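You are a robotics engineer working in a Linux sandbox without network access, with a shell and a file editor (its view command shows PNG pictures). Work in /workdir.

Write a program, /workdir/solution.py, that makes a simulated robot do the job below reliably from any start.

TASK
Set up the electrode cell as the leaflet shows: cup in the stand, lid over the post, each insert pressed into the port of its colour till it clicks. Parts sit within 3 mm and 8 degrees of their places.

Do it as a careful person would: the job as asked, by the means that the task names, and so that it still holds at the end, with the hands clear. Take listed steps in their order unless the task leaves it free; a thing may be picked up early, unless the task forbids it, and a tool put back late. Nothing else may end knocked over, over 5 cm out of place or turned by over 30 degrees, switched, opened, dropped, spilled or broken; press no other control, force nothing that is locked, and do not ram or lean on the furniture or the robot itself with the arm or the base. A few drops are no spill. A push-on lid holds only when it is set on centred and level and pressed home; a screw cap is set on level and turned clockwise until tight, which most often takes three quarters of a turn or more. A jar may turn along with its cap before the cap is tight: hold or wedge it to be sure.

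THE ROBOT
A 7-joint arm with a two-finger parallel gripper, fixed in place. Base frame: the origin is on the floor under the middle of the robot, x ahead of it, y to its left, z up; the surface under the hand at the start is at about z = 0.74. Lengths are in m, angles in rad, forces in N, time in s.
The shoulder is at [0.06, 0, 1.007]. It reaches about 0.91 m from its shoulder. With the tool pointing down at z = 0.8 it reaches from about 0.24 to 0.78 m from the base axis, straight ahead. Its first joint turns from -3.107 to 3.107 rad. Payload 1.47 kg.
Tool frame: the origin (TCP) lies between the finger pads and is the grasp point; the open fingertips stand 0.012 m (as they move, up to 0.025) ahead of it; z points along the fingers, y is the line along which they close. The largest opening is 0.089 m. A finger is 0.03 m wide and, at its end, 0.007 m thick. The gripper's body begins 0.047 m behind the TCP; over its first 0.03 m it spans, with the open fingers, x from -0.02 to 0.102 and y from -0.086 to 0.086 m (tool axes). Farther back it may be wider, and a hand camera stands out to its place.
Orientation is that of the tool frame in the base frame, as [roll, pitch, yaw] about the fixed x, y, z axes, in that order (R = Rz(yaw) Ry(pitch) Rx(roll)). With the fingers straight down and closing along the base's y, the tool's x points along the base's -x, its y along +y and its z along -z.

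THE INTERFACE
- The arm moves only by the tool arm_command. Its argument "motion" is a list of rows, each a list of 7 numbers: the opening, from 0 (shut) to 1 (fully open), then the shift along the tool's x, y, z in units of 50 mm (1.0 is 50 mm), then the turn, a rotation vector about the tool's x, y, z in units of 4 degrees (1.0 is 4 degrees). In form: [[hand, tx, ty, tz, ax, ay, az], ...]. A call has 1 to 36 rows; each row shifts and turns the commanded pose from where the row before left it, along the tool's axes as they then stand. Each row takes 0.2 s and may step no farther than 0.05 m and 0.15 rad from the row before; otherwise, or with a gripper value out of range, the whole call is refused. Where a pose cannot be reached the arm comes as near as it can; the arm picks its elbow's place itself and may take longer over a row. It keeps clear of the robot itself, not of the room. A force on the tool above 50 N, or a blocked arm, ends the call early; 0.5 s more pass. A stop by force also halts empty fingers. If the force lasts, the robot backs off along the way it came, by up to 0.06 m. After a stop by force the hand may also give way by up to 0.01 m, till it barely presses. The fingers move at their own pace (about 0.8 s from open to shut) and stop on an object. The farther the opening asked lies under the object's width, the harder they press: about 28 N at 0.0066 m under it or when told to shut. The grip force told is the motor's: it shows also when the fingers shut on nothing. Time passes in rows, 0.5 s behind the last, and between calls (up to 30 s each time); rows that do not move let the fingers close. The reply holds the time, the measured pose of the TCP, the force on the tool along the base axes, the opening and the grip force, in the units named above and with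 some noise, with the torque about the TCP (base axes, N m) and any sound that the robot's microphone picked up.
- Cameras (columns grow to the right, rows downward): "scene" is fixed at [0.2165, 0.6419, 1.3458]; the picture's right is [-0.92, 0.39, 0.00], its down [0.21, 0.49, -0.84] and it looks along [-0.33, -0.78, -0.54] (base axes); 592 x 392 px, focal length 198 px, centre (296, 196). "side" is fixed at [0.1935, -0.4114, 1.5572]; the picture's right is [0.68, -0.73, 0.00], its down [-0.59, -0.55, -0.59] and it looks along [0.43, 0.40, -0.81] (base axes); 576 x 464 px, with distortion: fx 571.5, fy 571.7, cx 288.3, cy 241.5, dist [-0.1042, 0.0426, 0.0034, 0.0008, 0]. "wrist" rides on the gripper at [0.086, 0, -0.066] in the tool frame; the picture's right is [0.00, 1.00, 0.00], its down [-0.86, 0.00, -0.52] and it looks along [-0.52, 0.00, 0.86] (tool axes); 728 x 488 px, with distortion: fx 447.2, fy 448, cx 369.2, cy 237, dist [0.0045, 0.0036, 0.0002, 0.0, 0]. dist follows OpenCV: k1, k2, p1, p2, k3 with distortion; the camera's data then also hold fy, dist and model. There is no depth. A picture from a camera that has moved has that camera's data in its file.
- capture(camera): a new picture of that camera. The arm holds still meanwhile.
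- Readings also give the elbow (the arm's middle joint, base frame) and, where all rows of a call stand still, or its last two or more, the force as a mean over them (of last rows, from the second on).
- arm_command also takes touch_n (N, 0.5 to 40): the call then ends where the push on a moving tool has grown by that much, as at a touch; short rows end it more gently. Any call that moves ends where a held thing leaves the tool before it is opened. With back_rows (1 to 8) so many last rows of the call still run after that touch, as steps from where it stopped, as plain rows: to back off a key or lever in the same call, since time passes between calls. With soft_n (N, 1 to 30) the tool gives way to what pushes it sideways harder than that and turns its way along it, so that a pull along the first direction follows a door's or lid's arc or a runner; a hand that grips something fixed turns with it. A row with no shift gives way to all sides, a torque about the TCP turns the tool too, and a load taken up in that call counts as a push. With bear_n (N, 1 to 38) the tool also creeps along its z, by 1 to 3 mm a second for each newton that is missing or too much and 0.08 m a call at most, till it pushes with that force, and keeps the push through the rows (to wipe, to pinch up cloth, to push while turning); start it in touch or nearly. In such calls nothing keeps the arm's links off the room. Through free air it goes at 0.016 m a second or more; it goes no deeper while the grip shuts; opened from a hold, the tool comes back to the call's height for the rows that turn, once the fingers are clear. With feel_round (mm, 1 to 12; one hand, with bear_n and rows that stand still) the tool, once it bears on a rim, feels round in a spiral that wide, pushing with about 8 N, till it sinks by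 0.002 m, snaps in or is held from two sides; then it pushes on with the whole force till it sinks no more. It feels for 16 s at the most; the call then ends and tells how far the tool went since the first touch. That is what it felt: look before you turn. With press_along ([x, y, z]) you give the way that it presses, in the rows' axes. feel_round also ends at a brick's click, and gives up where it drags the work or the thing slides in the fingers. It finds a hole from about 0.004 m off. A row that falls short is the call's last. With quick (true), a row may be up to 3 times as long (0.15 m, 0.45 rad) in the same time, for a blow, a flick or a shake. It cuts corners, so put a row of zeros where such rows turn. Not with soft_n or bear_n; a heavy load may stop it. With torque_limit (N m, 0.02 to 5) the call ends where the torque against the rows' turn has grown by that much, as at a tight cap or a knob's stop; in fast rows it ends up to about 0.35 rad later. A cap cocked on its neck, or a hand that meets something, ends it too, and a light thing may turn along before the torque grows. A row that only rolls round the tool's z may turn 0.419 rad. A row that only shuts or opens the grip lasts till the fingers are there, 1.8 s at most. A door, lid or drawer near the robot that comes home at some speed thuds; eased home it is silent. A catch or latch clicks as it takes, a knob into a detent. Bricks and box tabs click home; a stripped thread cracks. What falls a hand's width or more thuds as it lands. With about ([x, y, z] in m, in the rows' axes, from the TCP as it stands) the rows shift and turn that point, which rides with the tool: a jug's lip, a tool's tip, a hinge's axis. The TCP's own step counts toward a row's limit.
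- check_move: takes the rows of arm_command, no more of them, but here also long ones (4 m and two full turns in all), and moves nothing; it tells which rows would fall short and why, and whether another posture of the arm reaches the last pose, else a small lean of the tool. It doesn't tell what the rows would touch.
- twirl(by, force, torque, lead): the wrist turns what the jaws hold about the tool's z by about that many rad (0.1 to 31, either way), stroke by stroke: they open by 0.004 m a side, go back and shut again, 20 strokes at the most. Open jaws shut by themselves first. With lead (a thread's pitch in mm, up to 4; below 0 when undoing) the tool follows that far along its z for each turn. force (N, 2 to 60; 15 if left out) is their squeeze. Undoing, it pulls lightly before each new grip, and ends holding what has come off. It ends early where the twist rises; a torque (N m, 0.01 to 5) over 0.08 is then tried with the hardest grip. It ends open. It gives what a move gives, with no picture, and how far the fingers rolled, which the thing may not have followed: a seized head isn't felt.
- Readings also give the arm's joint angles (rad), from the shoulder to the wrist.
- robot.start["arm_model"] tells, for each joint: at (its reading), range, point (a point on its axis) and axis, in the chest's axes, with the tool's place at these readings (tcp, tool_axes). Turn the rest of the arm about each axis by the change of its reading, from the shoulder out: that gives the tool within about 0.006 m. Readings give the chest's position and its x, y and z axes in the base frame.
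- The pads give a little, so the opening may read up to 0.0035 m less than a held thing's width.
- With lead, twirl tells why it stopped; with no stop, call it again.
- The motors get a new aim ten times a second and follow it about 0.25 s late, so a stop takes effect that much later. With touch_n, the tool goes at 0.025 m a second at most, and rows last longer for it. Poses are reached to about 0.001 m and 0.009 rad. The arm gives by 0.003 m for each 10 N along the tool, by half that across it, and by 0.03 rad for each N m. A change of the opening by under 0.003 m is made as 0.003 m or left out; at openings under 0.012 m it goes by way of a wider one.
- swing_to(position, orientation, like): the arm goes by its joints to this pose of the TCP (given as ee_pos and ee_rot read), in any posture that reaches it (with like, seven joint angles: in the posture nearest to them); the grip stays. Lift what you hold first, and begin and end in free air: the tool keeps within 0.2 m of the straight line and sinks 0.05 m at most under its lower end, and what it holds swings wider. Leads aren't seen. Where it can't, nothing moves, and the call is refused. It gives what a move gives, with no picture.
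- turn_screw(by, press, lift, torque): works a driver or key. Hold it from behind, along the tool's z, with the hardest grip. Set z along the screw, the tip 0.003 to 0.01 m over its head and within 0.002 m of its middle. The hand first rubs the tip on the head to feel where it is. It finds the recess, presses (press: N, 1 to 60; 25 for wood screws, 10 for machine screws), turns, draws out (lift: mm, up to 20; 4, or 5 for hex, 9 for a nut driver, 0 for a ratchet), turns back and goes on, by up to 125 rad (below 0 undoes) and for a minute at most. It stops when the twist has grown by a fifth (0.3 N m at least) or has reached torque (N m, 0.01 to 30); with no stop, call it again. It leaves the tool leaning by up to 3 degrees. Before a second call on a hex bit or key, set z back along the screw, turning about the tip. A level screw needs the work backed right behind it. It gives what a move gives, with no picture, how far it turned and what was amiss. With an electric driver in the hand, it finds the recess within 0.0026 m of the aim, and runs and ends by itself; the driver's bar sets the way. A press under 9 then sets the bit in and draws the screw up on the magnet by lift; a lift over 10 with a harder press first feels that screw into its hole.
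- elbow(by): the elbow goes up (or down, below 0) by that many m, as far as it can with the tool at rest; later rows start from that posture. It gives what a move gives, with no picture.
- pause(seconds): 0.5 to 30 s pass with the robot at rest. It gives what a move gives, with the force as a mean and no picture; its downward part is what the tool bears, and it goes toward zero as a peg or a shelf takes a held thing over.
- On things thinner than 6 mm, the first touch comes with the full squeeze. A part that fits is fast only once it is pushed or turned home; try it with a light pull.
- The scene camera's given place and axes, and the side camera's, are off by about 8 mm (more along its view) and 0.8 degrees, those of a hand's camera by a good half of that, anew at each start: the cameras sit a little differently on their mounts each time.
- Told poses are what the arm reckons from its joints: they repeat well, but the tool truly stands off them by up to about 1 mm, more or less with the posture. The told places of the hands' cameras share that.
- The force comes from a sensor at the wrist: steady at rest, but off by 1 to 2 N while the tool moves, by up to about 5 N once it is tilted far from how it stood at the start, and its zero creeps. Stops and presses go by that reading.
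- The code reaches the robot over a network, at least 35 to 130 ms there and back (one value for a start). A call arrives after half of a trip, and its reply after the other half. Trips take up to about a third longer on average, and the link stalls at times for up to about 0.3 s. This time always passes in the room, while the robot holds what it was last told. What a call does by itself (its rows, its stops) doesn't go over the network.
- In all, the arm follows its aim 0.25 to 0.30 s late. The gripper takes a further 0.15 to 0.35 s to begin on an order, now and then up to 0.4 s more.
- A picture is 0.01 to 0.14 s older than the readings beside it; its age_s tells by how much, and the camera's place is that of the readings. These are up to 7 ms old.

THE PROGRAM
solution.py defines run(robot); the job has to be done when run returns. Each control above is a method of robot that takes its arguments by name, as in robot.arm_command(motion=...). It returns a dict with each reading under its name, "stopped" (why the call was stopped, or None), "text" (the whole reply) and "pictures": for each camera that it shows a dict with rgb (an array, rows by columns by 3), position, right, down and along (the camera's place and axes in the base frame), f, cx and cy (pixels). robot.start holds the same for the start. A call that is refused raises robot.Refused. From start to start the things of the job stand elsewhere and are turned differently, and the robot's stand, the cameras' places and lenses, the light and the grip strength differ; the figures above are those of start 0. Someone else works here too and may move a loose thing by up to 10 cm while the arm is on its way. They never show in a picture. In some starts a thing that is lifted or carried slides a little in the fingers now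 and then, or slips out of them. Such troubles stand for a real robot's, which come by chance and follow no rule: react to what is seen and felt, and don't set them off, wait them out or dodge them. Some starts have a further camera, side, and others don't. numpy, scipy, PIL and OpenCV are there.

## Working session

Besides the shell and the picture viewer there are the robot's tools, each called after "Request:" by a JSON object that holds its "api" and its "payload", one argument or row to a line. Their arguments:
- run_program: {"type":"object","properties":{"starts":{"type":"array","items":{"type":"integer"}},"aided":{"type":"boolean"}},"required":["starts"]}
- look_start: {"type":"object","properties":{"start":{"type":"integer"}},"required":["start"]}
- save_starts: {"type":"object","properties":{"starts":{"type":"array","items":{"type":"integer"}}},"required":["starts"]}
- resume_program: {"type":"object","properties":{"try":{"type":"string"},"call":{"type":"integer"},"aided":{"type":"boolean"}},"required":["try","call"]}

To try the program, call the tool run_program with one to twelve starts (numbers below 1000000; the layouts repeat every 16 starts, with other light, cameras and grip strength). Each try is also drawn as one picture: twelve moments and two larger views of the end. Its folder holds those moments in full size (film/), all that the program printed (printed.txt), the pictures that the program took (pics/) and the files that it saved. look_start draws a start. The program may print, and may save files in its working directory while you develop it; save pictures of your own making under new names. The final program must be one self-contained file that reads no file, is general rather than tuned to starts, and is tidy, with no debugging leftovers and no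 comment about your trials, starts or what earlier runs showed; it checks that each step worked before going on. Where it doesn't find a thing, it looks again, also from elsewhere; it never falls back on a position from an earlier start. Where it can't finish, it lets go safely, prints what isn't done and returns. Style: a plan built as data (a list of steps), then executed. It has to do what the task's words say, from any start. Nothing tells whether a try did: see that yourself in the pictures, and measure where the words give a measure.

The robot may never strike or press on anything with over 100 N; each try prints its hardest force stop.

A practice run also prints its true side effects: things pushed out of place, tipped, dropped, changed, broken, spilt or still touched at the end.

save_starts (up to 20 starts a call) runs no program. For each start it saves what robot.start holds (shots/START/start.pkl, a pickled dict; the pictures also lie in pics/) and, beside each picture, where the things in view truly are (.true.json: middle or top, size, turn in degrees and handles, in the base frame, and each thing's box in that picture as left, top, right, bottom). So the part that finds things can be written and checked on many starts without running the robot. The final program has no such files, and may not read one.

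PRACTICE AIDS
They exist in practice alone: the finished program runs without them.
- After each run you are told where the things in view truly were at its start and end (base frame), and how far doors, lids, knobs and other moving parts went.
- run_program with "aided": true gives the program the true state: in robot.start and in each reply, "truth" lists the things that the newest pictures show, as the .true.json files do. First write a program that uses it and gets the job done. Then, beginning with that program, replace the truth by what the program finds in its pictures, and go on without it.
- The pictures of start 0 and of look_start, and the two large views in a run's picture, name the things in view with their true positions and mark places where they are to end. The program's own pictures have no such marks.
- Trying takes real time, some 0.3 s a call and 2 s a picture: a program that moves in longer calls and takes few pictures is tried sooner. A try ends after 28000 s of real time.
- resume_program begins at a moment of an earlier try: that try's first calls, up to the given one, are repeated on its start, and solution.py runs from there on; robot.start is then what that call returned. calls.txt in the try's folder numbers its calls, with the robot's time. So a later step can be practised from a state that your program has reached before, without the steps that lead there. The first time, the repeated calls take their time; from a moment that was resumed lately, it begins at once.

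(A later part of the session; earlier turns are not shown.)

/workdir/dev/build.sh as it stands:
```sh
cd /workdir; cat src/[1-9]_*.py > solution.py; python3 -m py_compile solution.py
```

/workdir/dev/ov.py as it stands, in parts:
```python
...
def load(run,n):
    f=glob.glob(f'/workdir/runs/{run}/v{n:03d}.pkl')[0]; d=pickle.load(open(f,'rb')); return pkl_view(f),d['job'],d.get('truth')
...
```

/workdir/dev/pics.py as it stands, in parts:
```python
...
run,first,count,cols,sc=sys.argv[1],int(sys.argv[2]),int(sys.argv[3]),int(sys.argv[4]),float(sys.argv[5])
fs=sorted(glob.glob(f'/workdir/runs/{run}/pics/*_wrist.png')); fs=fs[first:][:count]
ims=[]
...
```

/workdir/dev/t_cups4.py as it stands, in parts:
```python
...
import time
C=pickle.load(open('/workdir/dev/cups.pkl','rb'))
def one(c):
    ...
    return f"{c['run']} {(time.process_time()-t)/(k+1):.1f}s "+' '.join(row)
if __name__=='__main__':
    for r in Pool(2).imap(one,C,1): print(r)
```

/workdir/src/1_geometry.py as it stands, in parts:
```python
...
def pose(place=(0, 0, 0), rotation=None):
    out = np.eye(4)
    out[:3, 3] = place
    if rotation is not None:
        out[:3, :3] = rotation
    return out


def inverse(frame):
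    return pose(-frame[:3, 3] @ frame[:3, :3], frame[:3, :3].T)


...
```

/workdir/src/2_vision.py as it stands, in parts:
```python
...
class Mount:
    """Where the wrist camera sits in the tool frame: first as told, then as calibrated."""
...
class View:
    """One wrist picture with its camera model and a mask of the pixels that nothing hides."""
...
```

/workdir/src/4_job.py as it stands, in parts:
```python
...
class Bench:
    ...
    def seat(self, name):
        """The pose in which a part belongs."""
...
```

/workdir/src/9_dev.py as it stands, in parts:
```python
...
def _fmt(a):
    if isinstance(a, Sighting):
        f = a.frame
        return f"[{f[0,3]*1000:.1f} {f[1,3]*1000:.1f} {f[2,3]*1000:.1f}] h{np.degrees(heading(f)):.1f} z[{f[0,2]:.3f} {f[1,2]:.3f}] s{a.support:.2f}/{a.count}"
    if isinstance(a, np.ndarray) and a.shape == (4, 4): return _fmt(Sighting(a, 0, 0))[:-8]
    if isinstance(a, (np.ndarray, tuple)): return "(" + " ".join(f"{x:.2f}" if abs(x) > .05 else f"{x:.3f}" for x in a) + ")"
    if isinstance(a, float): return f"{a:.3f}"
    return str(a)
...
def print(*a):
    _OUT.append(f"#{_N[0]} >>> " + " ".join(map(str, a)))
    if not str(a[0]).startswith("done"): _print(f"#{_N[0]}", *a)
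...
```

View /tmp/b.png

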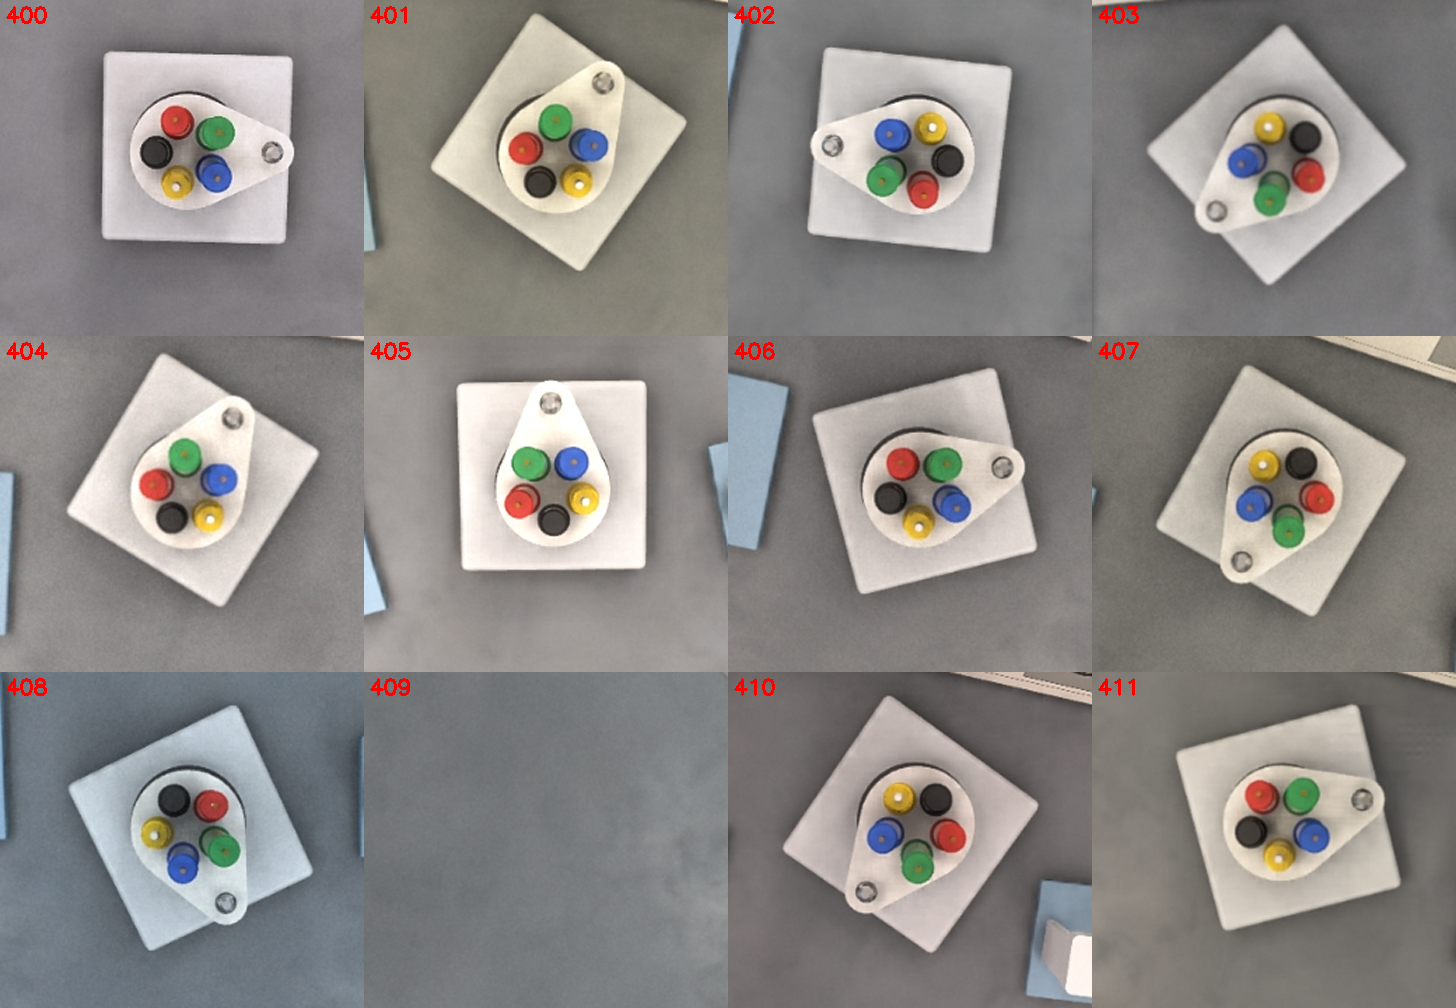

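Request:
{"api": "run_program", "payload": {
  "starts": [412,413,414,415,416,417,418,419,420,421,422,423]
}}

```text
start 412: the program ran to its end; ended at 1066 s after 747 calls; force stops 0; side effects: none; picture: runs/041_start412/film.png
truly, at the start (base frame, m): cell stand middle [0.739, 0.089, 0.797], turned -82.0 degrees; glass cell cup middle [0.718, 0.329, 0.783], turned 86.0 degrees; cell lid middle [0.724, 0.227, 0.757], turned -125.0 degrees; port stopper middle [0.704, -0.178, 0.816], turned -82.0 degrees; gas inlet tube middle [0.699, -0.142, 0.803], turned -82.0 degrees; counter electrode middle [0.693, -0.106, 0.812], turned -82.0 degrees; reference electrode middle [0.688, -0.071, 0.819], turned -82.0 degrees; working electrode middle [0.683, -0.035, 0.827], turned -82.0 degrees; electrode holder middle [0.693, -0.106, 0.778], turned -82.0 degrees
truly, at the end (base frame, m): cell stand middle [0.739, 0.089, 0.797], turned -82.0 degrees; glass cell cup middle [0.735, 0.087, 0.797], turned 85.0 degrees; cell lid middle [0.747, 0.089, 0.834], turned -80.0 degrees; port stopper middle [0.719, 0.084, 0.844], turned -74.0 degrees; gas inlet tube middle [0.732, 0.071, 0.832], turned -56.0 degrees; counter electrode middle [0.727, 0.1, 0.841], turned -74.0 degrees; reference electrode middle [0.748, 0.08, 0.848], turned 33.0 degrees; working electrode middle [0.849, 0.197, 0.747], turned -161.0 degrees; electrode holder middle [0.692, -0.106, 0.778], turned -81.0 degrees
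done: parts found and camera calibrated
done: cup in the stand
done: lid over the post
done: black insert in its port
done: black insert clicked home
done: yellow insert in its port
done: yellow insert clicked home
done: red insert in its port
done: red insert clicked home
done: blue insert in its port
done: blue insert clicked home
done: green insert in its port
green insert clicked home: the green insert did not click
green insert clicked home: the hand has no room to take the green
green insert clicked home: the hand has no room to take the green
green insert clicked home: the green was not found
green insert clicked home: the hand has no room to take the green
green insert clicked home: the hand has no room to take the green
green insert clicked home: the green was not found
green insert clicked home: the hand has no room to take the green
green insert clicked home: the hand has no room to take the green
green insert clicked home: the green was not found
not done: green insert clicked home; hand clear and cell checked

start 413: the program ran to its end; ended at 512 s after 314 calls; force stops 0; side effects: none; picture: runs/041_start413/film.png
truly, at the start (base frame, m): cell stand middle [0.531, 0.015, 0.797], turned -108.0 degrees; glass cell cup middle [0.623, 0.297, 0.78], turned 116.0 degrees; cell lid middle [0.557, 0.197, 0.757], turned 28.0 degrees; port stopper middle [0.567, -0.327, 0.816], turned -73.0 degrees; gas inlet tube middle [0.556, -0.292, 0.803], turned -73.0 degrees; counter electrode middle [0.545, -0.258, 0.812], turned -73.0 degrees; reference electrode middle [0.535, -0.224, 0.819], turned -73.0 degrees; working electrode middle [0.524, -0.189, 0.827], turned -73.0 degrees; electrode holder middle [0.545, -0.258, 0.778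], turned -73.0 degrees
truly, at the end (base frame, m): cell stand middle [0.531, 0.015, 0.797], turned -108.0 degrees; glass cell cup middle [0.526, 0.016, 0.797], turned 117.0 degrees; cell lid middle [0.538, 0.012, 0.834], turned -106.0 degrees; port stopper middle [0.511, 0.02, 0.844], turned -71.0 degrees; gas inlet tube middle [0.517, 0.003, 0.832], turned -88.0 degrees; counter electrode middle [0.525, 0.031, 0.841], turned -89.0 degrees; reference electrode middle [0.535, 0.003, 0.848], turned 31.0 degrees; working electrode middle [0.54, 0.021, 0.855], turned -6.0 degrees; cell leaflet middle [0.789, -0.003, 0.873], turned -82.0 degrees; cell parts board middle [0.535, 0.217, 0.744], turned -100.0 degrees; electrode holder middle [0.545, -0.258, 0.778], turned -73.0 degrees
done: parts found and camera calibrated
done: cup in the stand
done: lid over the post
done: black insert in its port
done: black insert clicked home
done: yellow insert in its port
done: yellow insert clicked home
done: red insert in its port
done: red insert clicked home
done: blue insert in its port
done: blue insert clicked home
done: green insert in its port
done: green insert clicked home
done: hand clear and cell checked

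start 414: the program ran to its end; ended at 753 s after 427 calls; force stops 0; side effects: none; picture: runs/041_start414/film.png
truly, at the start (base frame, m): cell stand middle [0.691, 0.036, 0.797], turned -144.0 degrees; glass cell cup middle [0.779, 0.202, 0.781], turned -5.0 degrees; cell lid middle [0.646, 0.194, 0.755], turned -171.0 degrees; port stopper middle [0.699, -0.259, 0.816], turned -105.0 degrees; gas inlet tube middle [0.708, -0.224, 0.803], turned -105.0 degrees; counter electrode middle [0.718, -0.189, 0.812], turned -105.0 degrees; reference electrode middle [0.727, -0.155, 0.819], turned -105.0 degrees; working electrode middle [0.737, -0.12, 0.827], turned -105.0 degrees; cell parts board middle [0.716, 0.24, 0.744], turned -96.0 degrees
truly, at the end (base frame, m): cell stand middle [0.691, 0.036, 0.797], turned -144.0 degrees; glass cell cup middle [0.687, 0.039, 0.797], turned 79.0 degrees; cell lid middle [0.694, 0.029, 0.834], turned -143.0 degrees; port stopper middle [0.677, 0.051, 0.844], turned -116.0 degrees; gas inlet tube middle [0.672, 0.034, 0.832], turned -83.0 degrees; counter electrode middle [0.695, 0.052, 0.841], turned -135.0 degrees; reference electrode middle [0.687, 0.023, 0.848], turned -68.0 degrees; working electrode middle [0.701, 0.034, 0.855], turned -7.0 degrees; electrode holder middle [0.717, -0.191, 0.778], turned -105.0 degrees; cell parts board middle [0.715, 0.24, 0.744], turned -96.0 degrees; cell leaflet middle [0.962, 0.109, 0.873], turned -92.0 degrees
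done: parts found and camera calibrated
cup in the stand: the hand was stopped on its way: stopped in row 7: the held thing left the tool; the commanded pose is now the measured one
done: cup in the stand
done: lid over the post
done: black insert in its port
done: black insert clicked home
done: yellow insert in its port
done: yellow insert clicked home
done: red insert in its port
done: red insert clicked home
done: blue insert in its port
done: blue insert clicked home
done: green insert in its port
done: green insert clicked home
done: hand clear and cell checked

start 415: the program ran to its end; ended at 564 s after 352 calls; force stops 0; side effects: none; picture: runs/041_start415/film.png
truly, at the start (base frame, m): cell stand middle [0.651, 0.041, 0.797], turned -2.0 degrees; glass cell cup middle [0.659, 0.327, 0.783], turned 14.0 degrees; cell lid middle [0.654, 0.231, 0.757], turned 165.0 degrees; port stopper middle [0.66, -0.281, 0.816], turned -84.0 degrees; gas inlet tube middle [0.656, -0.245, 0.803], turned -84.0 degrees; counter electrode middle [0.652, -0.209, 0.812], turned -84.0 degrees; reference electrode middle [0.649, -0.173, 0.819], turned -84.0 degrees; working electrode middle [0.645, -0.137, 0.827], turned -84.0 degrees; electrode holder middle [0.652, -0.209, 0.778], turned -84.0 degrees
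truly, at the end (base frame, m): cell stand middle [0.651, 0.041, 0.797], turned -2.0 degrees; glass cell cup middle [0.651, 0.035, 0.797], turned -46.0 degrees; cell lid middle [0.651, 0.048, 0.834], turned -4.0 degrees; port stopper middle [0.649, 0.02, 0.844], turned -85.0 degrees; gas inlet tube middle [0.665, 0.03, 0.832], turned -85.0 degrees; counter electrode middle [0.635, 0.031, 0.841], turned -86.0 degrees; reference electrode middle [0.66, 0.047, 0.848], turned -60.0 degrees; working electrode middle [0.642, 0.048, 0.855], turned 151.0 degrees; cell leaflet middle [0.892, 0.071, 0.873], turned -95.0 degrees; electrode holder middle [0.651, -0.209, 0.778], turned -84.0 degrees; cell parts board middle [0.674, 0.275, 0.744], turned -106.0 degrees
done: parts found and camera calibrated
done: cup in the stand
done: lid over the post
done: black insert in its port
done: black insert clicked home
done: yellow insert in its port
done: yellow insert clicked home
done: red insert in its port
done: red insert clicked home
done: blue insert in its port
done: blue insert clicked home
done: green insert in its port
done: green insert clicked home
done: hand clear and cell checked

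start 416: the program ran to its end; ended at 516 s after 325 calls; force stops 0; side effects: none; picture: runs/041_start416/film.png
truly, at the start (base frame, m): cell stand middle [0.562, -0.027, 0.797], turned 176.0 degrees; glass cell cup middle [0.573, 0.269, 0.783], turned 103.0 degrees; cell lid middle [0.598, 0.128, 0.757], turned -105.0 degrees; port stopper middle [0.583, -0.34, 0.816], turned -98.0 degrees; gas inlet tube middle [0.588, -0.304, 0.803], turned -98.0 degrees; counter electrode middle [0.593, -0.269, 0.812], turned -98.0 degrees; reference electrode middle [0.598, -0.233, 0.819], turned -98.0 degrees; working electrode middle [0.602, -0.197, 0.827], turned -98.0 degrees; electrode holder middle [0.593, -0.269, 0.778], turned -98.0 degrees
truly, at the end (base frame, m): cell stand middle [0.562, -0.027, 0.797], turned 176.0 degrees; glass cell cup middle [0.563, -0.022, 0.797], turned 165.0 degrees; cell lid middle [0.562, -0.034, 0.834], turned 178.0 degrees; port stopper middle [0.563, -0.006, 0.844], turned -103.0 degrees; gas inlet tube middle [0.548, -0.017, 0.832], turned -100.0 degrees; counter electrode middle [0.577, -0.018, 0.841], turned -99.0 degrees; reference electrode middle [0.553, -0.034, 0.848], turned -68.0 degrees; working electrode middle [0.571, -0.035, 0.855], turned -40.0 degrees; cell leaflet middle [0.808, 0.031, 0.873], turned -90.0 degrees; electrode holder middle [0.593, -0.269, 0.778], turned -98.0 degrees; cell parts board middle [0.61, 0.218, 0.744], turned -79.0 degrees
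done: parts found and camera calibrated
done: cup in the stand
done: lid over the post
done: black insert in its port
done: black insert clicked home
done: yellow insert in its port
done: yellow insert clicked home
done: red insert in its port
done: red insert clicked home
done: blue insert in its port
done: blue insert clicked home
done: green insert in its port
done: green insert clicked home
done: hand clear and cell checked

start 417: the program ran to its end; ended at 560 s after 346 calls; force stops 0; side effects: none; picture: runs/041_start417/film.png
truly, at the start (base frame, m): cell stand middle [0.611, 0.097, 0.797], turned -114.0 degrees; glass cell cup middle [0.516, 0.414, 0.781], turned -31.0 degrees; cell lid middle [0.521, 0.249, 0.757], turned -29.0 degrees; port stopper middle [0.579, -0.233, 0.816], turned -96.0 degrees; gas inlet tube middle [0.583, -0.197, 0.803], turned -96.0 degrees; counter electrode middle [0.587, -0.162, 0.812], turned -96.0 degrees; reference electrode middle [0.591, -0.126, 0.819], turned -96.0 degrees; working electrode middle [0.595, -0.09, 0.827], turned -96.0 degrees; electrode holder middle [0.587, -0.162, 0.778], turned -96.0 degrees
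truly, at the end (base frame, m): cell stand middle [0.611, 0.097, 0.797], turned -114.0 degrees; glass cell cup middle [0.606, 0.098, 0.797], turned -46.0 degrees; cell lid middle [0.617, 0.094, 0.834], turned -114.0 degrees; port stopper middle [0.592, 0.105, 0.844], turned -91.0 degrees; gas inlet tube middle [0.595, 0.087, 0.832], turned -91.0 degrees; counter electrode middle [0.607, 0.114, 0.841], turned -105.0 degrees; reference electrode middle [0.614, 0.085, 0.848], turned 0.0 degrees; working electrode middle [0.621, 0.102, 0.855], turned -43.0 degrees; cell leaflet middle [0.816, 0.146, 0.873], turned -89.0 degrees; cell parts board middle [0.544, 0.31, 0.744], turned -73.0 degrees; electrode holder middle [0.586, -0.162, 0.778], turned -96.0 degrees
done: parts found and camera calibrated
done: cup in the stand
done: lid over the post
done: black insert in its port
done: black insert clicked home
done: yellow insert in its port
done: yellow insert clicked home
done: red insert in its port
done: red insert clicked home
done: blue insert in its port
done: blue insert clicked home
done: green insert in its port
done: green insert clicked home
done: hand clear and cell checked

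start 418: the program ran to its end; ended at 543 s after 347 calls; force stops 0; side effects: none; picture: runs/041_start418/film.png
truly, at the start (base frame, m): cell stand middle [0.561, 0.141, 0.797], turned 9.0 degrees; glass cell cup middle [0.585, 0.444, 0.783], turned 18.0 degrees; cell lid middle [0.618, 0.287, 0.757], turned -86.0 degrees; port stopper middle [0.568, -0.184, 0.816], turned -75.0 degrees; gas inlet tube middle [0.559, -0.149, 0.803], turned -75.0 degrees; counter electrode middle [0.55, -0.115, 0.812], turned -75.0 degrees; reference electrode middle [0.541, -0.08, 0.819], turned -75.0 degrees; working electrode middle [0.532, -0.045, 0.827], turned -75.0 degrees; electrode holder middle [0.55, -0.115, 0.778], turned -75.0 degrees; blue scrub top middle [0.797, -0.232, 0.788], its own corners (two of the hem, then the upper outer ends) [[0.703, -0.241, 0.747], [0.807, -0.213, 0.746], [0.716, -0.362, 0.756], [0.728, -0.173, 0.745]], the middle of its top edge [0.907, -0.265, 0.749], 12% lying open; laundry basket middle [0.805, -0.255, 0.785], turned -90.0 degrees
truly, at the end (base frame, m): cell stand middle [0.561, 0.141, 0.797], turned 9.0 degrees; glass cell cup middle [0.562, 0.136, 0.797], turned 83.0 degrees; cell lid middle [0.56, 0.149, 0.834], turned 8.0 degrees; port stopper middle [0.564, 0.121, 0.844], turned -65.0 degrees; gas inlet tube middle [0.577, 0.133, 0.832], turned -70.0 degrees; counter electrode middle [0.548, 0.129, 0.841], turned -84.0 degrees; reference electrode middle [0.569, 0.15, 0.848], turned -67.0 degrees; working electrode middle [0.551, 0.147, 0.855], turned 176.0 degrees; electrode holder middle [0.55, -0.115, 0.778], turned -76.0 degrees; cell leaflet middle [0.817, 0.213, 0.873], turned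 -97.0 degrees; cell parts board middle [0.56, 0.359, 0.744], turned -88.0 degrees
done: parts found and camera calibrated
done: cup in the stand
done: lid over the post
done: black insert in its port
done: black insert clicked home
done: yellow insert in its port
done: yellow insert clicked home
done: red insert in its port
done: red insert clicked home
done: blue insert in its port
done: blue insert clicked home
done: green insert in its port
done: green insert clicked home
done: hand clear and cell checked

start 419: the program ran to its end; ended at 528 s after 334 calls; force stops 0; side effects: none; picture: runs/041_start419/film.png
truly, at the start (base frame, m): cell stand middle [0.707, -0.06, 0.797], turned 36.0 degrees; glass cell cup middle [0.707, 0.201, 0.783], turned -11.0 degrees; cell lid middle [0.6, 0.236, 0.755], turned 72.0 degrees; port stopper middle [0.645, -0.363, 0.816], turned -82.0 degrees; gas inlet tube middle [0.64, -0.328, 0.803], turned -82.0 degrees; counter electrode middle [0.635, -0.292, 0.812], turned -82.0 degrees; reference electrode middle [0.63, -0.256, 0.819], turned -82.0 degrees; working electrode middle [0.625, -0.221, 0.827], turned -82.0 degrees; electrode holder middle [0.635, -0.292, 0.778], turned -82.0 degrees
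truly, at the end (base frame, m): cell stand middle [0.707, -0.06, 0.797], turned 36.0 degrees; glass cell cup middle [0.709, -0.065, 0.797], turned -57.0 degrees; cell lid middle [0.702, -0.055, 0.834], turned 34.0 degrees; port stopper middle [0.717, -0.078, 0.844], turned -108.0 degrees; gas inlet tube middle [0.724, -0.061, 0.832], turned 71.0 degrees; counter electrode middle [0.699, -0.077, 0.841], turned -123.0 degrees; reference electrode middle [0.709, -0.049, 0.848], turned -79.0 degrees; working electrode middle [0.694, -0.06, 0.855], turned 42.0 degrees; cell leaflet middle [0.912, -0.002, 0.873], turned -90.0 degrees; electrode holder middle [0.634, -0.292, 0.778], turned -82.0 degrees; cell parts board middle [0.659, 0.17, 0.744], turned -96.0 degrees
done: parts found and camera calibrated
done: cup in the stand
done: lid over the post
done: black insert in its port
done: black insert clicked home
done: yellow insert in its port
done: yellow insert clicked home
done: red insert in its port
done: red insert clicked home
done: blue insert in its port
done: blue insert clicked home
done: green insert in its port
done: green insert clicked home
done: hand clear and cell checked

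start 420: the program ran to its end; ended at 578 s after 356 calls; force stops 0; side effects: none; picture: runs/041_start420/film.png
truly, at the start (base frame, m): cell stand middle [0.719, 0.06, 0.797], turned -117.0 degrees; glass cell cup middle [0.643, 0.311, 0.783], turned -131.0 degrees; cell lid middle [0.635, 0.205, 0.757], turned 100.0 degrees; port stopper middle [0.619, -0.276, 0.816], turned -102.0 degrees; gas inlet tube middle [0.627, -0.24, 0.803], turned -102.0 degrees; counter electrode middle [0.634, -0.205, 0.812], turned -102.0 degrees; reference electrode middle [0.642, -0.17, 0.819], turned -102.0 degrees; working electrode middle [0.65, -0.135, 0.826], turned -102.0 degrees
truly, at the end (base frame, m): cell stand middle [0.719, 0.06, 0.797], turned -117.0 degrees; glass cell cup middle [0.715, 0.062, 0.797], turned -130.0 degrees; cell lid middle [0.726, 0.056, 0.834], turned -115.0 degrees; port stopper middle [0.7, 0.068, 0.844], turned -97.0 degrees; gas inlet tube middle [0.704, 0.05, 0.832], turned 66.0 degrees; counter electrode middle [0.716, 0.077, 0.841], turned -111.0 degrees; reference electrode middle [0.722, 0.048, 0.848], turned 8.0 degrees; working electrode middle [0.729, 0.064, 0.855], turned -37.0 degrees; cell leaflet middle [0.92, 0.039, 0.873], turned -92.0 degrees; cell parts board middle [0.659, 0.272, 0.744], turned -89.0 degrees; electrode holder middle [0.633, -0.205, 0.778], turned -102.0 degrees
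done: parts found and camera calibrated
done: cup in the stand
done: lid over the post
done: black insert in its port
done: black insert clicked home
done: yellow insert in its port
done: yellow insert clicked home
done: red insert in its port
done: red insert clicked home
done: blue insert in its port
done: blue insert clicked home
done: green insert in its port
done: green insert clicked home
done: hand clear and cell checked

start 421: the program ran to its end; ended at 582 s after 357 calls; force stops 0; side effects: none; picture: runs/041_start421/film.png
truly, at the start (base frame, m): cell stand middle [0.68, -0.026, 0.797], turned -92.0 degrees; glass cell cup middle [0.68, 0.292, 0.78], turned 8.0 degrees; cell lid middle [0.65, 0.124, 0.757], turned 1.0 degrees; port stopper middle [0.689, -0.31, 0.816], turned -80.0 degrees; gas inlet tube middle [0.683, -0.274, 0.803], turned -80.0 degrees; counter electrode middle [0.676, -0.239, 0.812], turned -80.0 degrees; reference electrode middle [0.67, -0.203, 0.819], turned -80.0 degrees; working electrode middle [0.663, -0.168, 0.827], turned -80.0 degrees; electrode holder middle [0.676, -0.239, 0.778], turned -80.0 degrees
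truly, at the end (base frame, m): cell stand middle [0.68, -0.026, 0.797], turned -92.0 degrees; glass cell cup middle [0.674, -0.025, 0.797], turned 6.0 degrees; cell lid middle [0.687, -0.026, 0.834], turned -92.0 degrees; port stopper middle [0.659, -0.025, 0.844], turned -91.0 degrees; gas inlet tube middle [0.669, -0.04, 0.832], turned -68.0 degrees; counter electrode middle [0.67, -0.01, 0.841], turned -110.0 degrees; reference electrode middle [0.687, -0.035, 0.848], turned 38.0 degrees; working electrode middle [0.687, -0.017, 0.855], turned -13.0 degrees; cell leaflet middle [0.882, 0.09, 0.873], turned -90.0 degrees; electrode holder middle [0.676, -0.239, 0.778], turned -80.0 degrees; cell parts board middle [0.628, 0.194, 0.744], turned -77.0 degrees
done: parts found and camera calibrated
done: cup in the stand
done: lid over the post
done: black insert in its port
done: black insert clicked home
done: yellow insert in its port
done: yellow insert clicked home
done: red insert in its port
done: red insert clicked home
done: blue insert in its port
done: blue insert clicked home
done: green insert in its port
done: green insert clicked home
done: hand clear and cell checked

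start 422: the program ran to its end; ended at 506 s after 312 calls; force stops 0; side effects: none; picture: runs/041_start422/film.png
truly, at the start (base frame, m): cell stand middle [0.616, 0.096, 0.797], turned -156.0 degrees; glass cell cup middle [0.621, 0.368, 0.783], turned 9.0 degrees; cell lid middle [0.61, 0.249, 0.757], turned -93.0 degrees; port stopper middle [0.651, -0.232, 0.816], turned -98.0 degrees; gas inlet tube middle [0.656, -0.196, 0.803], turned -98.0 degrees; counter electrode middle [0.661, -0.161, 0.812], turned -98.0 degrees; reference electrode middle [0.666, -0.125, 0.819], turned -98.0 degrees; working electrode middle [0.672, -0.09, 0.827], turned -98.0 degrees; cell parts board middle [0.612, 0.291, 0.744], turned -93.0 degrees
truly, at the end (base frame, m): cell stand middle [0.616, 0.096, 0.797], turned -156.0 degrees; glass cell cup middle [0.614, 0.101, 0.797], turned -53.0 degrees; cell lid middle [0.619, 0.089, 0.834], turned -154.0 degrees; port stopper middle [0.606, 0.114, 0.844], turned -105.0 degrees; gas inlet tube middle [0.598, 0.098, 0.832], turned -135.0 degrees; counter electrode middle [0.624, 0.111, 0.841], turned -42.0 degrees; reference electrode middle [0.611, 0.085, 0.848], turned -41.0 degrees; working electrode middle [0.627, 0.093, 0.855], turned -42.0 degrees; cell parts board middle [0.612, 0.291, 0.744], turned -93.0 degrees; cell leaflet middle [0.839, 0.207, 0.873], turned -95.0 degrees; electrode holder middle [0.661, -0.161, 0.778], turned -99.0 degrees
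done: parts found and camera calibrated
done: cup in the stand
done: lid over the post
done: black insert in its port
done: black insert clicked home
done: yellow insert in its port
done: yellow insert clicked home
done: red insert in its port
done: red insert clicked home
done: blue insert in its port
done: blue insert clicked home
done: green insert in its port
done: green insert clicked home
done: hand clear and cell checked

start 423: the program ran to its end; ended at 550 s after 340 calls; force stops 0; side effects: none; picture: runs/041_start423/film.png
truly, at the start (base frame, m): cell stand middle [0.676, 0.168, 0.797], turned 76.0 degrees; glass cell cup middle [0.653, 0.424, 0.783], turned 60.0 degrees; cell lid middle [0.555, 0.398, 0.757], turned -17.0 degrees; port stopper middle [0.627, -0.152, 0.816], turned -80.0 degrees; gas inlet tube middle [0.621, -0.117, 0.803], turned -80.0 degrees; counter electrode middle [0.615, -0.081, 0.812], turned -80.0 degrees; reference electrode middle [0.609, -0.046, 0.819], turned -80.0 degrees; working electrode middle [0.602, -0.01, 0.827], turned -80.0 degrees; electrode holder middle [0.615, -0.081, 0.778], turned -80.0 degrees; cell parts board middle [0.601, 0.385, 0.744], turned -96.0 degrees
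truly, at the end (base frame, m): cell stand middle [0.676, 0.168, 0.797], turned 76.0 degrees; glass cell cup middle [0.68, 0.166, 0.797], turned 28.0 degrees; cell lid middle [0.668, 0.169, 0.834], turned 74.0 degrees; port stopper middle [0.695, 0.161, 0.844], turned -81.0 degrees; gas inlet tube middle [0.689, 0.178, 0.832], turned 98.0 degrees; counter electrode middle [0.681, 0.15, 0.841], turned -108.0 degrees; reference electrode middle [0.671, 0.177, 0.848], turned -81.0 degrees; working electrode middle [0.666, 0.16, 0.855], turned 84.0 degrees; cell leaflet middle [0.875, 0.162, 0.873], turned -92.0 degrees; electrode holder middle [0.613, -0.081, 0.778], turned -80.0 degrees; cell parts board middle [0.601, 0.385, 0.744], turned -96.0 degrees
done: parts found and camera calibrated
done: cup in the stand
done: lid over the post
done: black insert in its port
done: black insert clicked home
done: yellow insert in its port
done: yellow insert clicked home
done: red insert in its port
done: red insert clicked home
done: blue insert in its port
done: blue insert clicked home
done: green insert in its port
done: green insert clicked home
done: hand clear and cell checked
```

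```bash
cd /workdir; ls runs/041_start412/pics/*wrist.png | xargs -n1 basename | sed 's/_wrist.png//' | tr '\n' ' '; echo; sed -n 275,345p runs/041_start412/calls.txt | awk '{printf "%s:%s:%s ",$1,$2,substr($4,1,3)}'; ls runs/041_start412
```

```text
000 005 008 012 016 020 025 029 032 036 040 045 051 057 062 066 071 076 079 093 100 106 110 129 135 140 150 167 169 192 198 202 227 229 252 258 262 278 296 301 306 324 354 360 364 368 373 385 390 408 412 430 448 451 456 460 462 465 469 471 475 477 480 482 485 489 491 494 496 499 502 505 507 510 512 515 517 520 522 525 527 531 533 536 538 541 543 546 548 551 553 556 558 561 563 566 569 571 576 578 581 585 587 590 592 595 597 601 603 606 610 612 615 617 620 622 625 627 630 632 636 638 641 643 646 648 651 653 656 658 661 663 666 668 671 673 676 678 682 684 689 691 693 696 698 701 705 707 710 712 715 717 720 725 727 730 732 735 737 740 742 745 747 750 752 755 757 760 763 766 768 771 773 776 778 781 783 786 788 791 793 796 798 803 805 
275:428.6:arm 276:430.2:arm 277:432.4:arm 278:433.5:arm 279:435.1:arm 280:436.5:arm 281:437.6:arm 282:437.7:cap 283:439.0:arm 284:442.6:arm 285:443.8:arm 286:444.9:arm 287:446.1:arm 288:447.2:arm 289:448.4:arm 290:449.6:arm 291:450.7:arm 292:451.9:arm 293:453.1:arm 294:454.2:arm 295:455.4:arm 296:456.6:arm 297:457.7:arm 298:458.9:arm 299:460.1:arm 300:461.2:arm 301:462.4:arm 302:463.5:arm 303:464.7:arm 304:465.9:arm 305:467.0:arm 306:468.2:arm 307:470.4:arm 308:471.9:arm 309:475.6:arm 310:476.9:arm 311:477.0:cap 312:480.1:arm 313:483.7:arm 314:485.2:arm 315:487.8:arm 316:487.8:cap 317:490.5:arm 318:493.9:arm 319:498.1:arm 320:498.1:cap 321:500.1:arm 322:502.5:arm 323:503.7:arm 324:503.7:cap 325:504.9:arm 326:507.3:arm 327:511.5:arm 328:511.5:cap 329:513.0:arm 330:514.7:arm 331:515.9:arm 332:517.0:arm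 333:518.2:arm 334:519.3:arm 335:520.5:arm 336:521.7:arm 337:522.8:arm 338:524.2:arm 339:525.4:arm 340:525.5:cap 341:527.7:arm 342:529.1:arm 343:534.7:arm 344:534.7:cap 345:536.0:arm calls.txt
film
film.png
pics
printed.txt
solution.py
```

```bash
cd /workdir; cat > dev/capv.py <<'EOF'
import sys,glob,cv2,numpy as np
run=sys.argv[1]; caps=[int(l.split()[0]) for l in open(f'/workdir/runs/{run}/calls.txt') if 'capture' in l]
pics=sorted(glob.glob(f'/workdir/runs/{run}/pics/*wrist.png'))[1:]; m=dict(zip(caps,pics)); print(len(caps),len(pics),[c for c in caps if int(sys.argv[2])<=c<=int(sys.argv[3])])
ims=[]
for c in caps:
    if int(sys.argv[2])<=c<=int(sys.argv[3]):
        im=cv2.resize(cv2.imread(m[c]),None,fx=.7,fy=.7,interpolation=cv2.INTER_AREA); cv2.putText(im,str(c),(5,22),0,.7,(0,0,255),2); ims.append(im)
while len(ims)%3: ims.append(np.zeros_like(ims[0]))
cv2.imwrite('/tmp/a.png',np.vstack([np.hstack(ims[i:i+3]) for i in range(0,len(ims),3)]))
EOF
python3 dev/capv.py 041_start412 311 362; sed -n 346,365p runs/041_start412/calls.txt | awk '{printf "%s:%s:%s ",$1,$2,substr($4,1,3)}'
```

```text
184 184 [311, 316, 320, 324, 328, 340, 344, 361]
346:538.1:arm 347:539.3:arm 348:540.5:arm 349:541.6:arm 350:542.8:arm 351:544.0:arm 352:545.1:arm 353:546.3:arm 354:547.5:arm 355:549.0:arm 356:551.0:arm 357:556.0:arm 358:561.7:arm 359:562.5:arm 360:563.8:arm 361:563.8:cap 362:566.1:arm 363:571.5:arm 364:577.0:arm 365:577.1:cap 
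```

View /tmp/a.png

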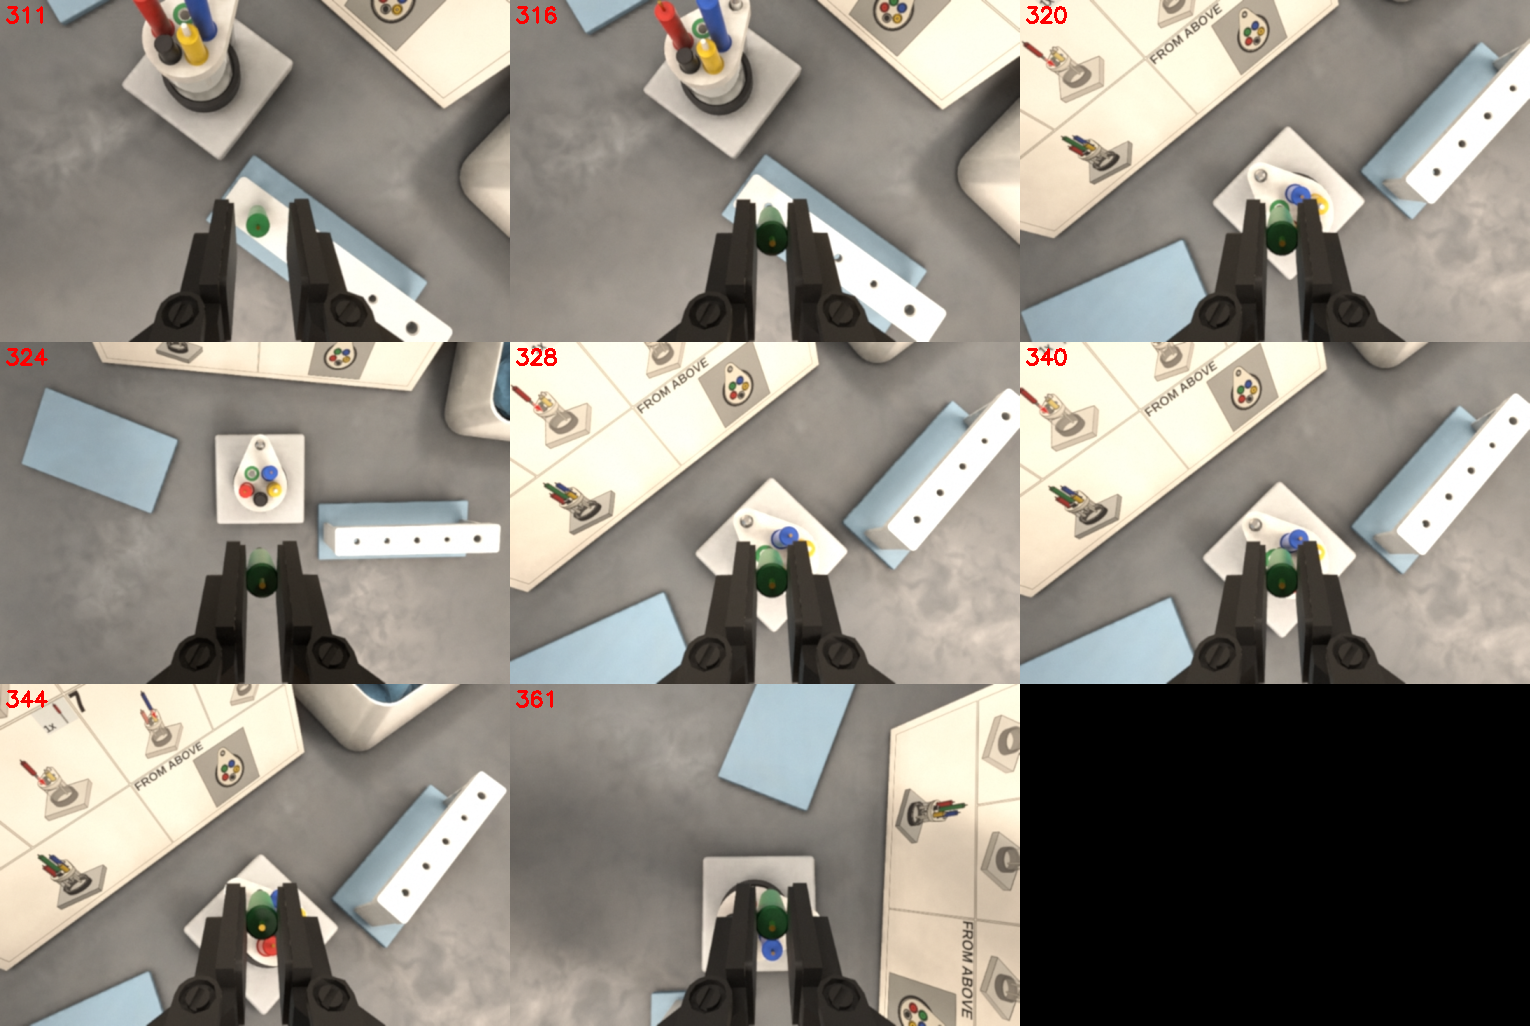

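```bash
cd /workdir; sh dev/build.sh
```

```text
(no output)
```

Request:
{"api": "run_program", "payload": {
  "starts": [412],
  "aided": true
}}

```text
start 412: the program ran to its end; ended at 561 s after 361 calls; force stops 0; side effects: none; picture: runs/042_start412/film.png
truly, at the start (base frame, m): cell stand middle [0.739, 0.089, 0.797], turned -82.0 degrees; glass cell cup middle [0.718, 0.329, 0.783], turned 86.0 degrees; cell lid middle [0.724, 0.227, 0.757], turned -125.0 degrees; port stopper middle [0.704, -0.178, 0.816], turned -82.0 degrees; gas inlet tube middle [0.699, -0.142, 0.803], turned -82.0 degrees; counter electrode middle [0.693, -0.106, 0.812], turned -82.0 degrees; reference electrode middle [0.688, -0.071, 0.819], turned -82.0 degrees; working electrode middle [0.683, -0.035, 0.827], turned -82.0 degrees; electrode holder middle [0.693, -0.106, 0.778], turned -82.0 degrees
truly, at the end (base frame, m): cell stand middle [0.739, 0.089, 0.797], turned -82.0 degrees; glass cell cup middle [0.733, 0.088, 0.797], turned 86.0 degrees; cell lid middle [0.746, 0.09, 0.834], turned -82.0 degrees; port stopper middle [0.718, 0.086, 0.844], turned -74.0 degrees; gas inlet tube middle [0.731, 0.073, 0.832], turned -57.0 degrees; counter electrode middle [0.727, 0.102, 0.841], turned -75.0 degrees; reference electrode middle [0.747, 0.081, 0.848], turned 30.0 degrees; working electrode middle [0.745, 0.099, 0.855], turned -74.0 degrees; electrode holder middle [0.693, -0.106, 0.778], turned -82.0 degrees; cell leaflet middle [0.972, 0.114, 0.873], turned -88.0 degrees; cell parts board middle [0.749, 0.313, 0.744], turned -104.0 degrees
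```

```bash
cd /workdir; cp old/solution_040.py solution.py; awk '/done: blue insert clicked/{f=1} f' runs/042_start412/notes.txt | grep -v "^  \." | cut -c1-210 | head -50
```

```text
#305 >>> done: blue insert clicked home
#309 track green [683.7 -34.6 813.6] h-0.0 z[-0.001 0.004] s0.99/76 [683.7 -34.6 813.6] h-0.0 z[-0.001 0.004] s0.99/76
#309 approach ['green'] (-0.58 0.31 -0.86) 0.373 [682.2 -28.8 897.9] h-75.0 z[0.077 -0.289] (0.10 -1.57 1.02) 2.230
#313 load green 0.290
#314 hold green moved (-0.33 0.14 0.69) (-0.041 -0.06 0.000) [20.3 0.1 80.9] h-0.0 z[-0.296 0.001] s0.99/69
#318 slid? [746.4 99.6 911.8] h-67.3 z[-0.011 0.011] s0.76/49 [746.7 99.0 910.8] h-67.3 z[-0.010 0.011] s0.76/50
#318 hold green moved (0.34 -0.18 -0.87) (0.15 -0.042 -0.000) [20.3 -0.0 81.9] h0.0 z[-0.295 -0.002] s0.76/49
#318 track lid [733.9 89.1 842.7] h-81.6 z[0.001 0.006] s0.96/167 [733.9 89.0 842.7] h-81.6 z[0.000 0.006] s0.96/167
#318 approach ['lid'] (-0.56 -0.15 -1.07) 1.024 [743.3 104.9 926.8] h-66.6 z[0.115 -0.277] (0.028 -1.63 1.30) 1.584
#320 lower (-0.14 -0.15 -0.33) True
#327 lower (0.66 -0.15 -0.33) (-0.58 -0.25 8.69)
#330 >>> done: green insert in its port
#334 track lid [734.3 89.1 844.0] h-81.9 z[0.001 -0.003] s0.76/136 [735.1 89.2 846.7] h-81.0 z[-0.006 0.058] s0.69/137
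#334 approach ['lid'] (0.37 -0.98 0.88) 0.684 [754.6 100.8 942.4] h-171.9 z[0.147 0.024] (0.035 0.001 1.17) 0.633
#336 press green (0.43 0.78 0.72) True
#355 press green (0.73 0.68 -1.08) (-0.18 -0.22 19.04) 1
#356 >>> done: green insert clicked home
#361 track stand [734.7 89.4 763.0] h-82.1 z[-0.000 -0.000] s1.00/114 [734.7 89.3 763.0] h-82.1 z[-0.000 -0.000] s1.00/114
#361 track lid [734.1 89.2 843.9] h-82.1 z[-0.039 0.001] s0.99/167 [734.1 89.2 843.9] h-82.2 z[-0.040 0.010] s1.00/171
#361 in place lid True (0.15 0.49 -0.92) (2.20 -0.87 0.08)
#361 >>> done: hand clear and cell checked
```

```bash
cd /workdir; cat runs/041_start412/pics/373_wrist.json | head -c 700; echo; cat > dev/t_412.py <<'EOF'
import sys,glob,json,types,pickle,cv2,numpy as np
sys.path.insert(0,'/workdir/dev'); 
src=''.join(open(f).read() for f in sorted(glob.glob('/workdir/src/[1-9]_*.py'))); S=types.ModuleType('S'); exec(src,S.__dict__)
run='041_start412'; caps=[int(l.split()[0]) for l in open(f'/workdir/runs/{run}/calls.txt') if 'capture' in l]
pics=sorted(glob.glob(f'/workdir/runs/{run}/pics/*wrist.png')); m=dict(zip([0]+caps,pics))
def pic(c):
    p=json.load(open(m[c][:-4]+'.json')); p['rgb']=cv2.imread(m[c])[:,:,::-1].copy(); return p
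ref=pickle.load(open('/workdir/runs/042_start412/v314.pkl','rb'))
reftool=S.pose(ref['ee_pos'],S.Rotation.from_euler('xyz',ref['ee_rot']).as_matrix()); told=S.Mount(ref,reftool).seat
mount=types.SimpleNamespace(seat=ref['seat'])
def view(c,opening=.013):
    p=pic(c); tool=S.Mount(p,np.eye(4)).seat@S.inverse(told); return S.View(p,mount,tool,opening)
if __name__=='__main__':
    ims=[]
    for c in (316,320,328,340,344,361,365,*[c for c in caps if c>365][:2]):
        v=view(c); print(c,S._fmt(v.tool))
        im=cv2.imread(m[c]); im=cv2.resize(im[210:400,270:470],None,fx=2.5,fy=2.5,interpolation=cv2.INTER_CUBIC); cv2.putText(im,str(c),(5,22),0,.7,(0,0,255),2); ims.append(im)
    cv2.imwrite('/tmp/a.png',np.vstack([np.hstack(ims[i:i+3]) for i in range(0,9,3)]))
EOF
python3 dev/t_412.py; sed -n 366,385p runs/041_start412/calls.txt | awk '{printf "%s:%s:%s ",$1,$2,substr($4,1,3)}'
```

```text
{"position": [0.7564, 0.1039, 1.0995], "right": [-0.6104, -0.7906, 0.05], "down": [-0.7886, 0.6007, -0.1313], "along": [0.0738, -0.1195, -0.9901], "f": 447.2, "cx": 369.2, "cy": 237.0, "fy": 448.0, "dist": [0.0045, 0.0036, 0.0002, 0.0, 0], "model": "radial", "age_s": 0.027}
316 [673.4 -44.0 973.7] h-135.2 z[0.397 0.397]
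320 [737.2 108.6 995.0] h142.6 z[0.445 -0.348]
328 [732.0 116.3 994.2] h142.3 z[0.471 -0.412]
340 [732.8 115.9 991.1] h142.3 z[0.477 -0.425]
344 [731.1 118.4 992.9] h142.4 z[0.564 -0.484]
361 [742.5 93.3 987.6] h-82.5 z[-0.056 0.605]
365 [734.1 119.8 985.7] h127.3 z[0.478 -0.651]
382 [742.6 92.8 984.6] h-82.8 z[-0.068 0.673]
399 [746.6 116.6 975.8] h-127.5 z[0.127 0.020]
366:578.8:arm 367:580.0:arm 368:581.8:arm 369:582.9:arm 370:584.1:arm 371:585.2:arm 372:586.4:arm 373:587.6:arm 374:588.8:arm 375:589.9:arm 376:591.3:arm 377:593.3:arm 378:598.6:arm 379:604.4:arm 380:605.1:arm 381:606.9:arm 382:606.9:cap 383:608.0:arm 384:609.3:arm 385:615.0:arm 
```

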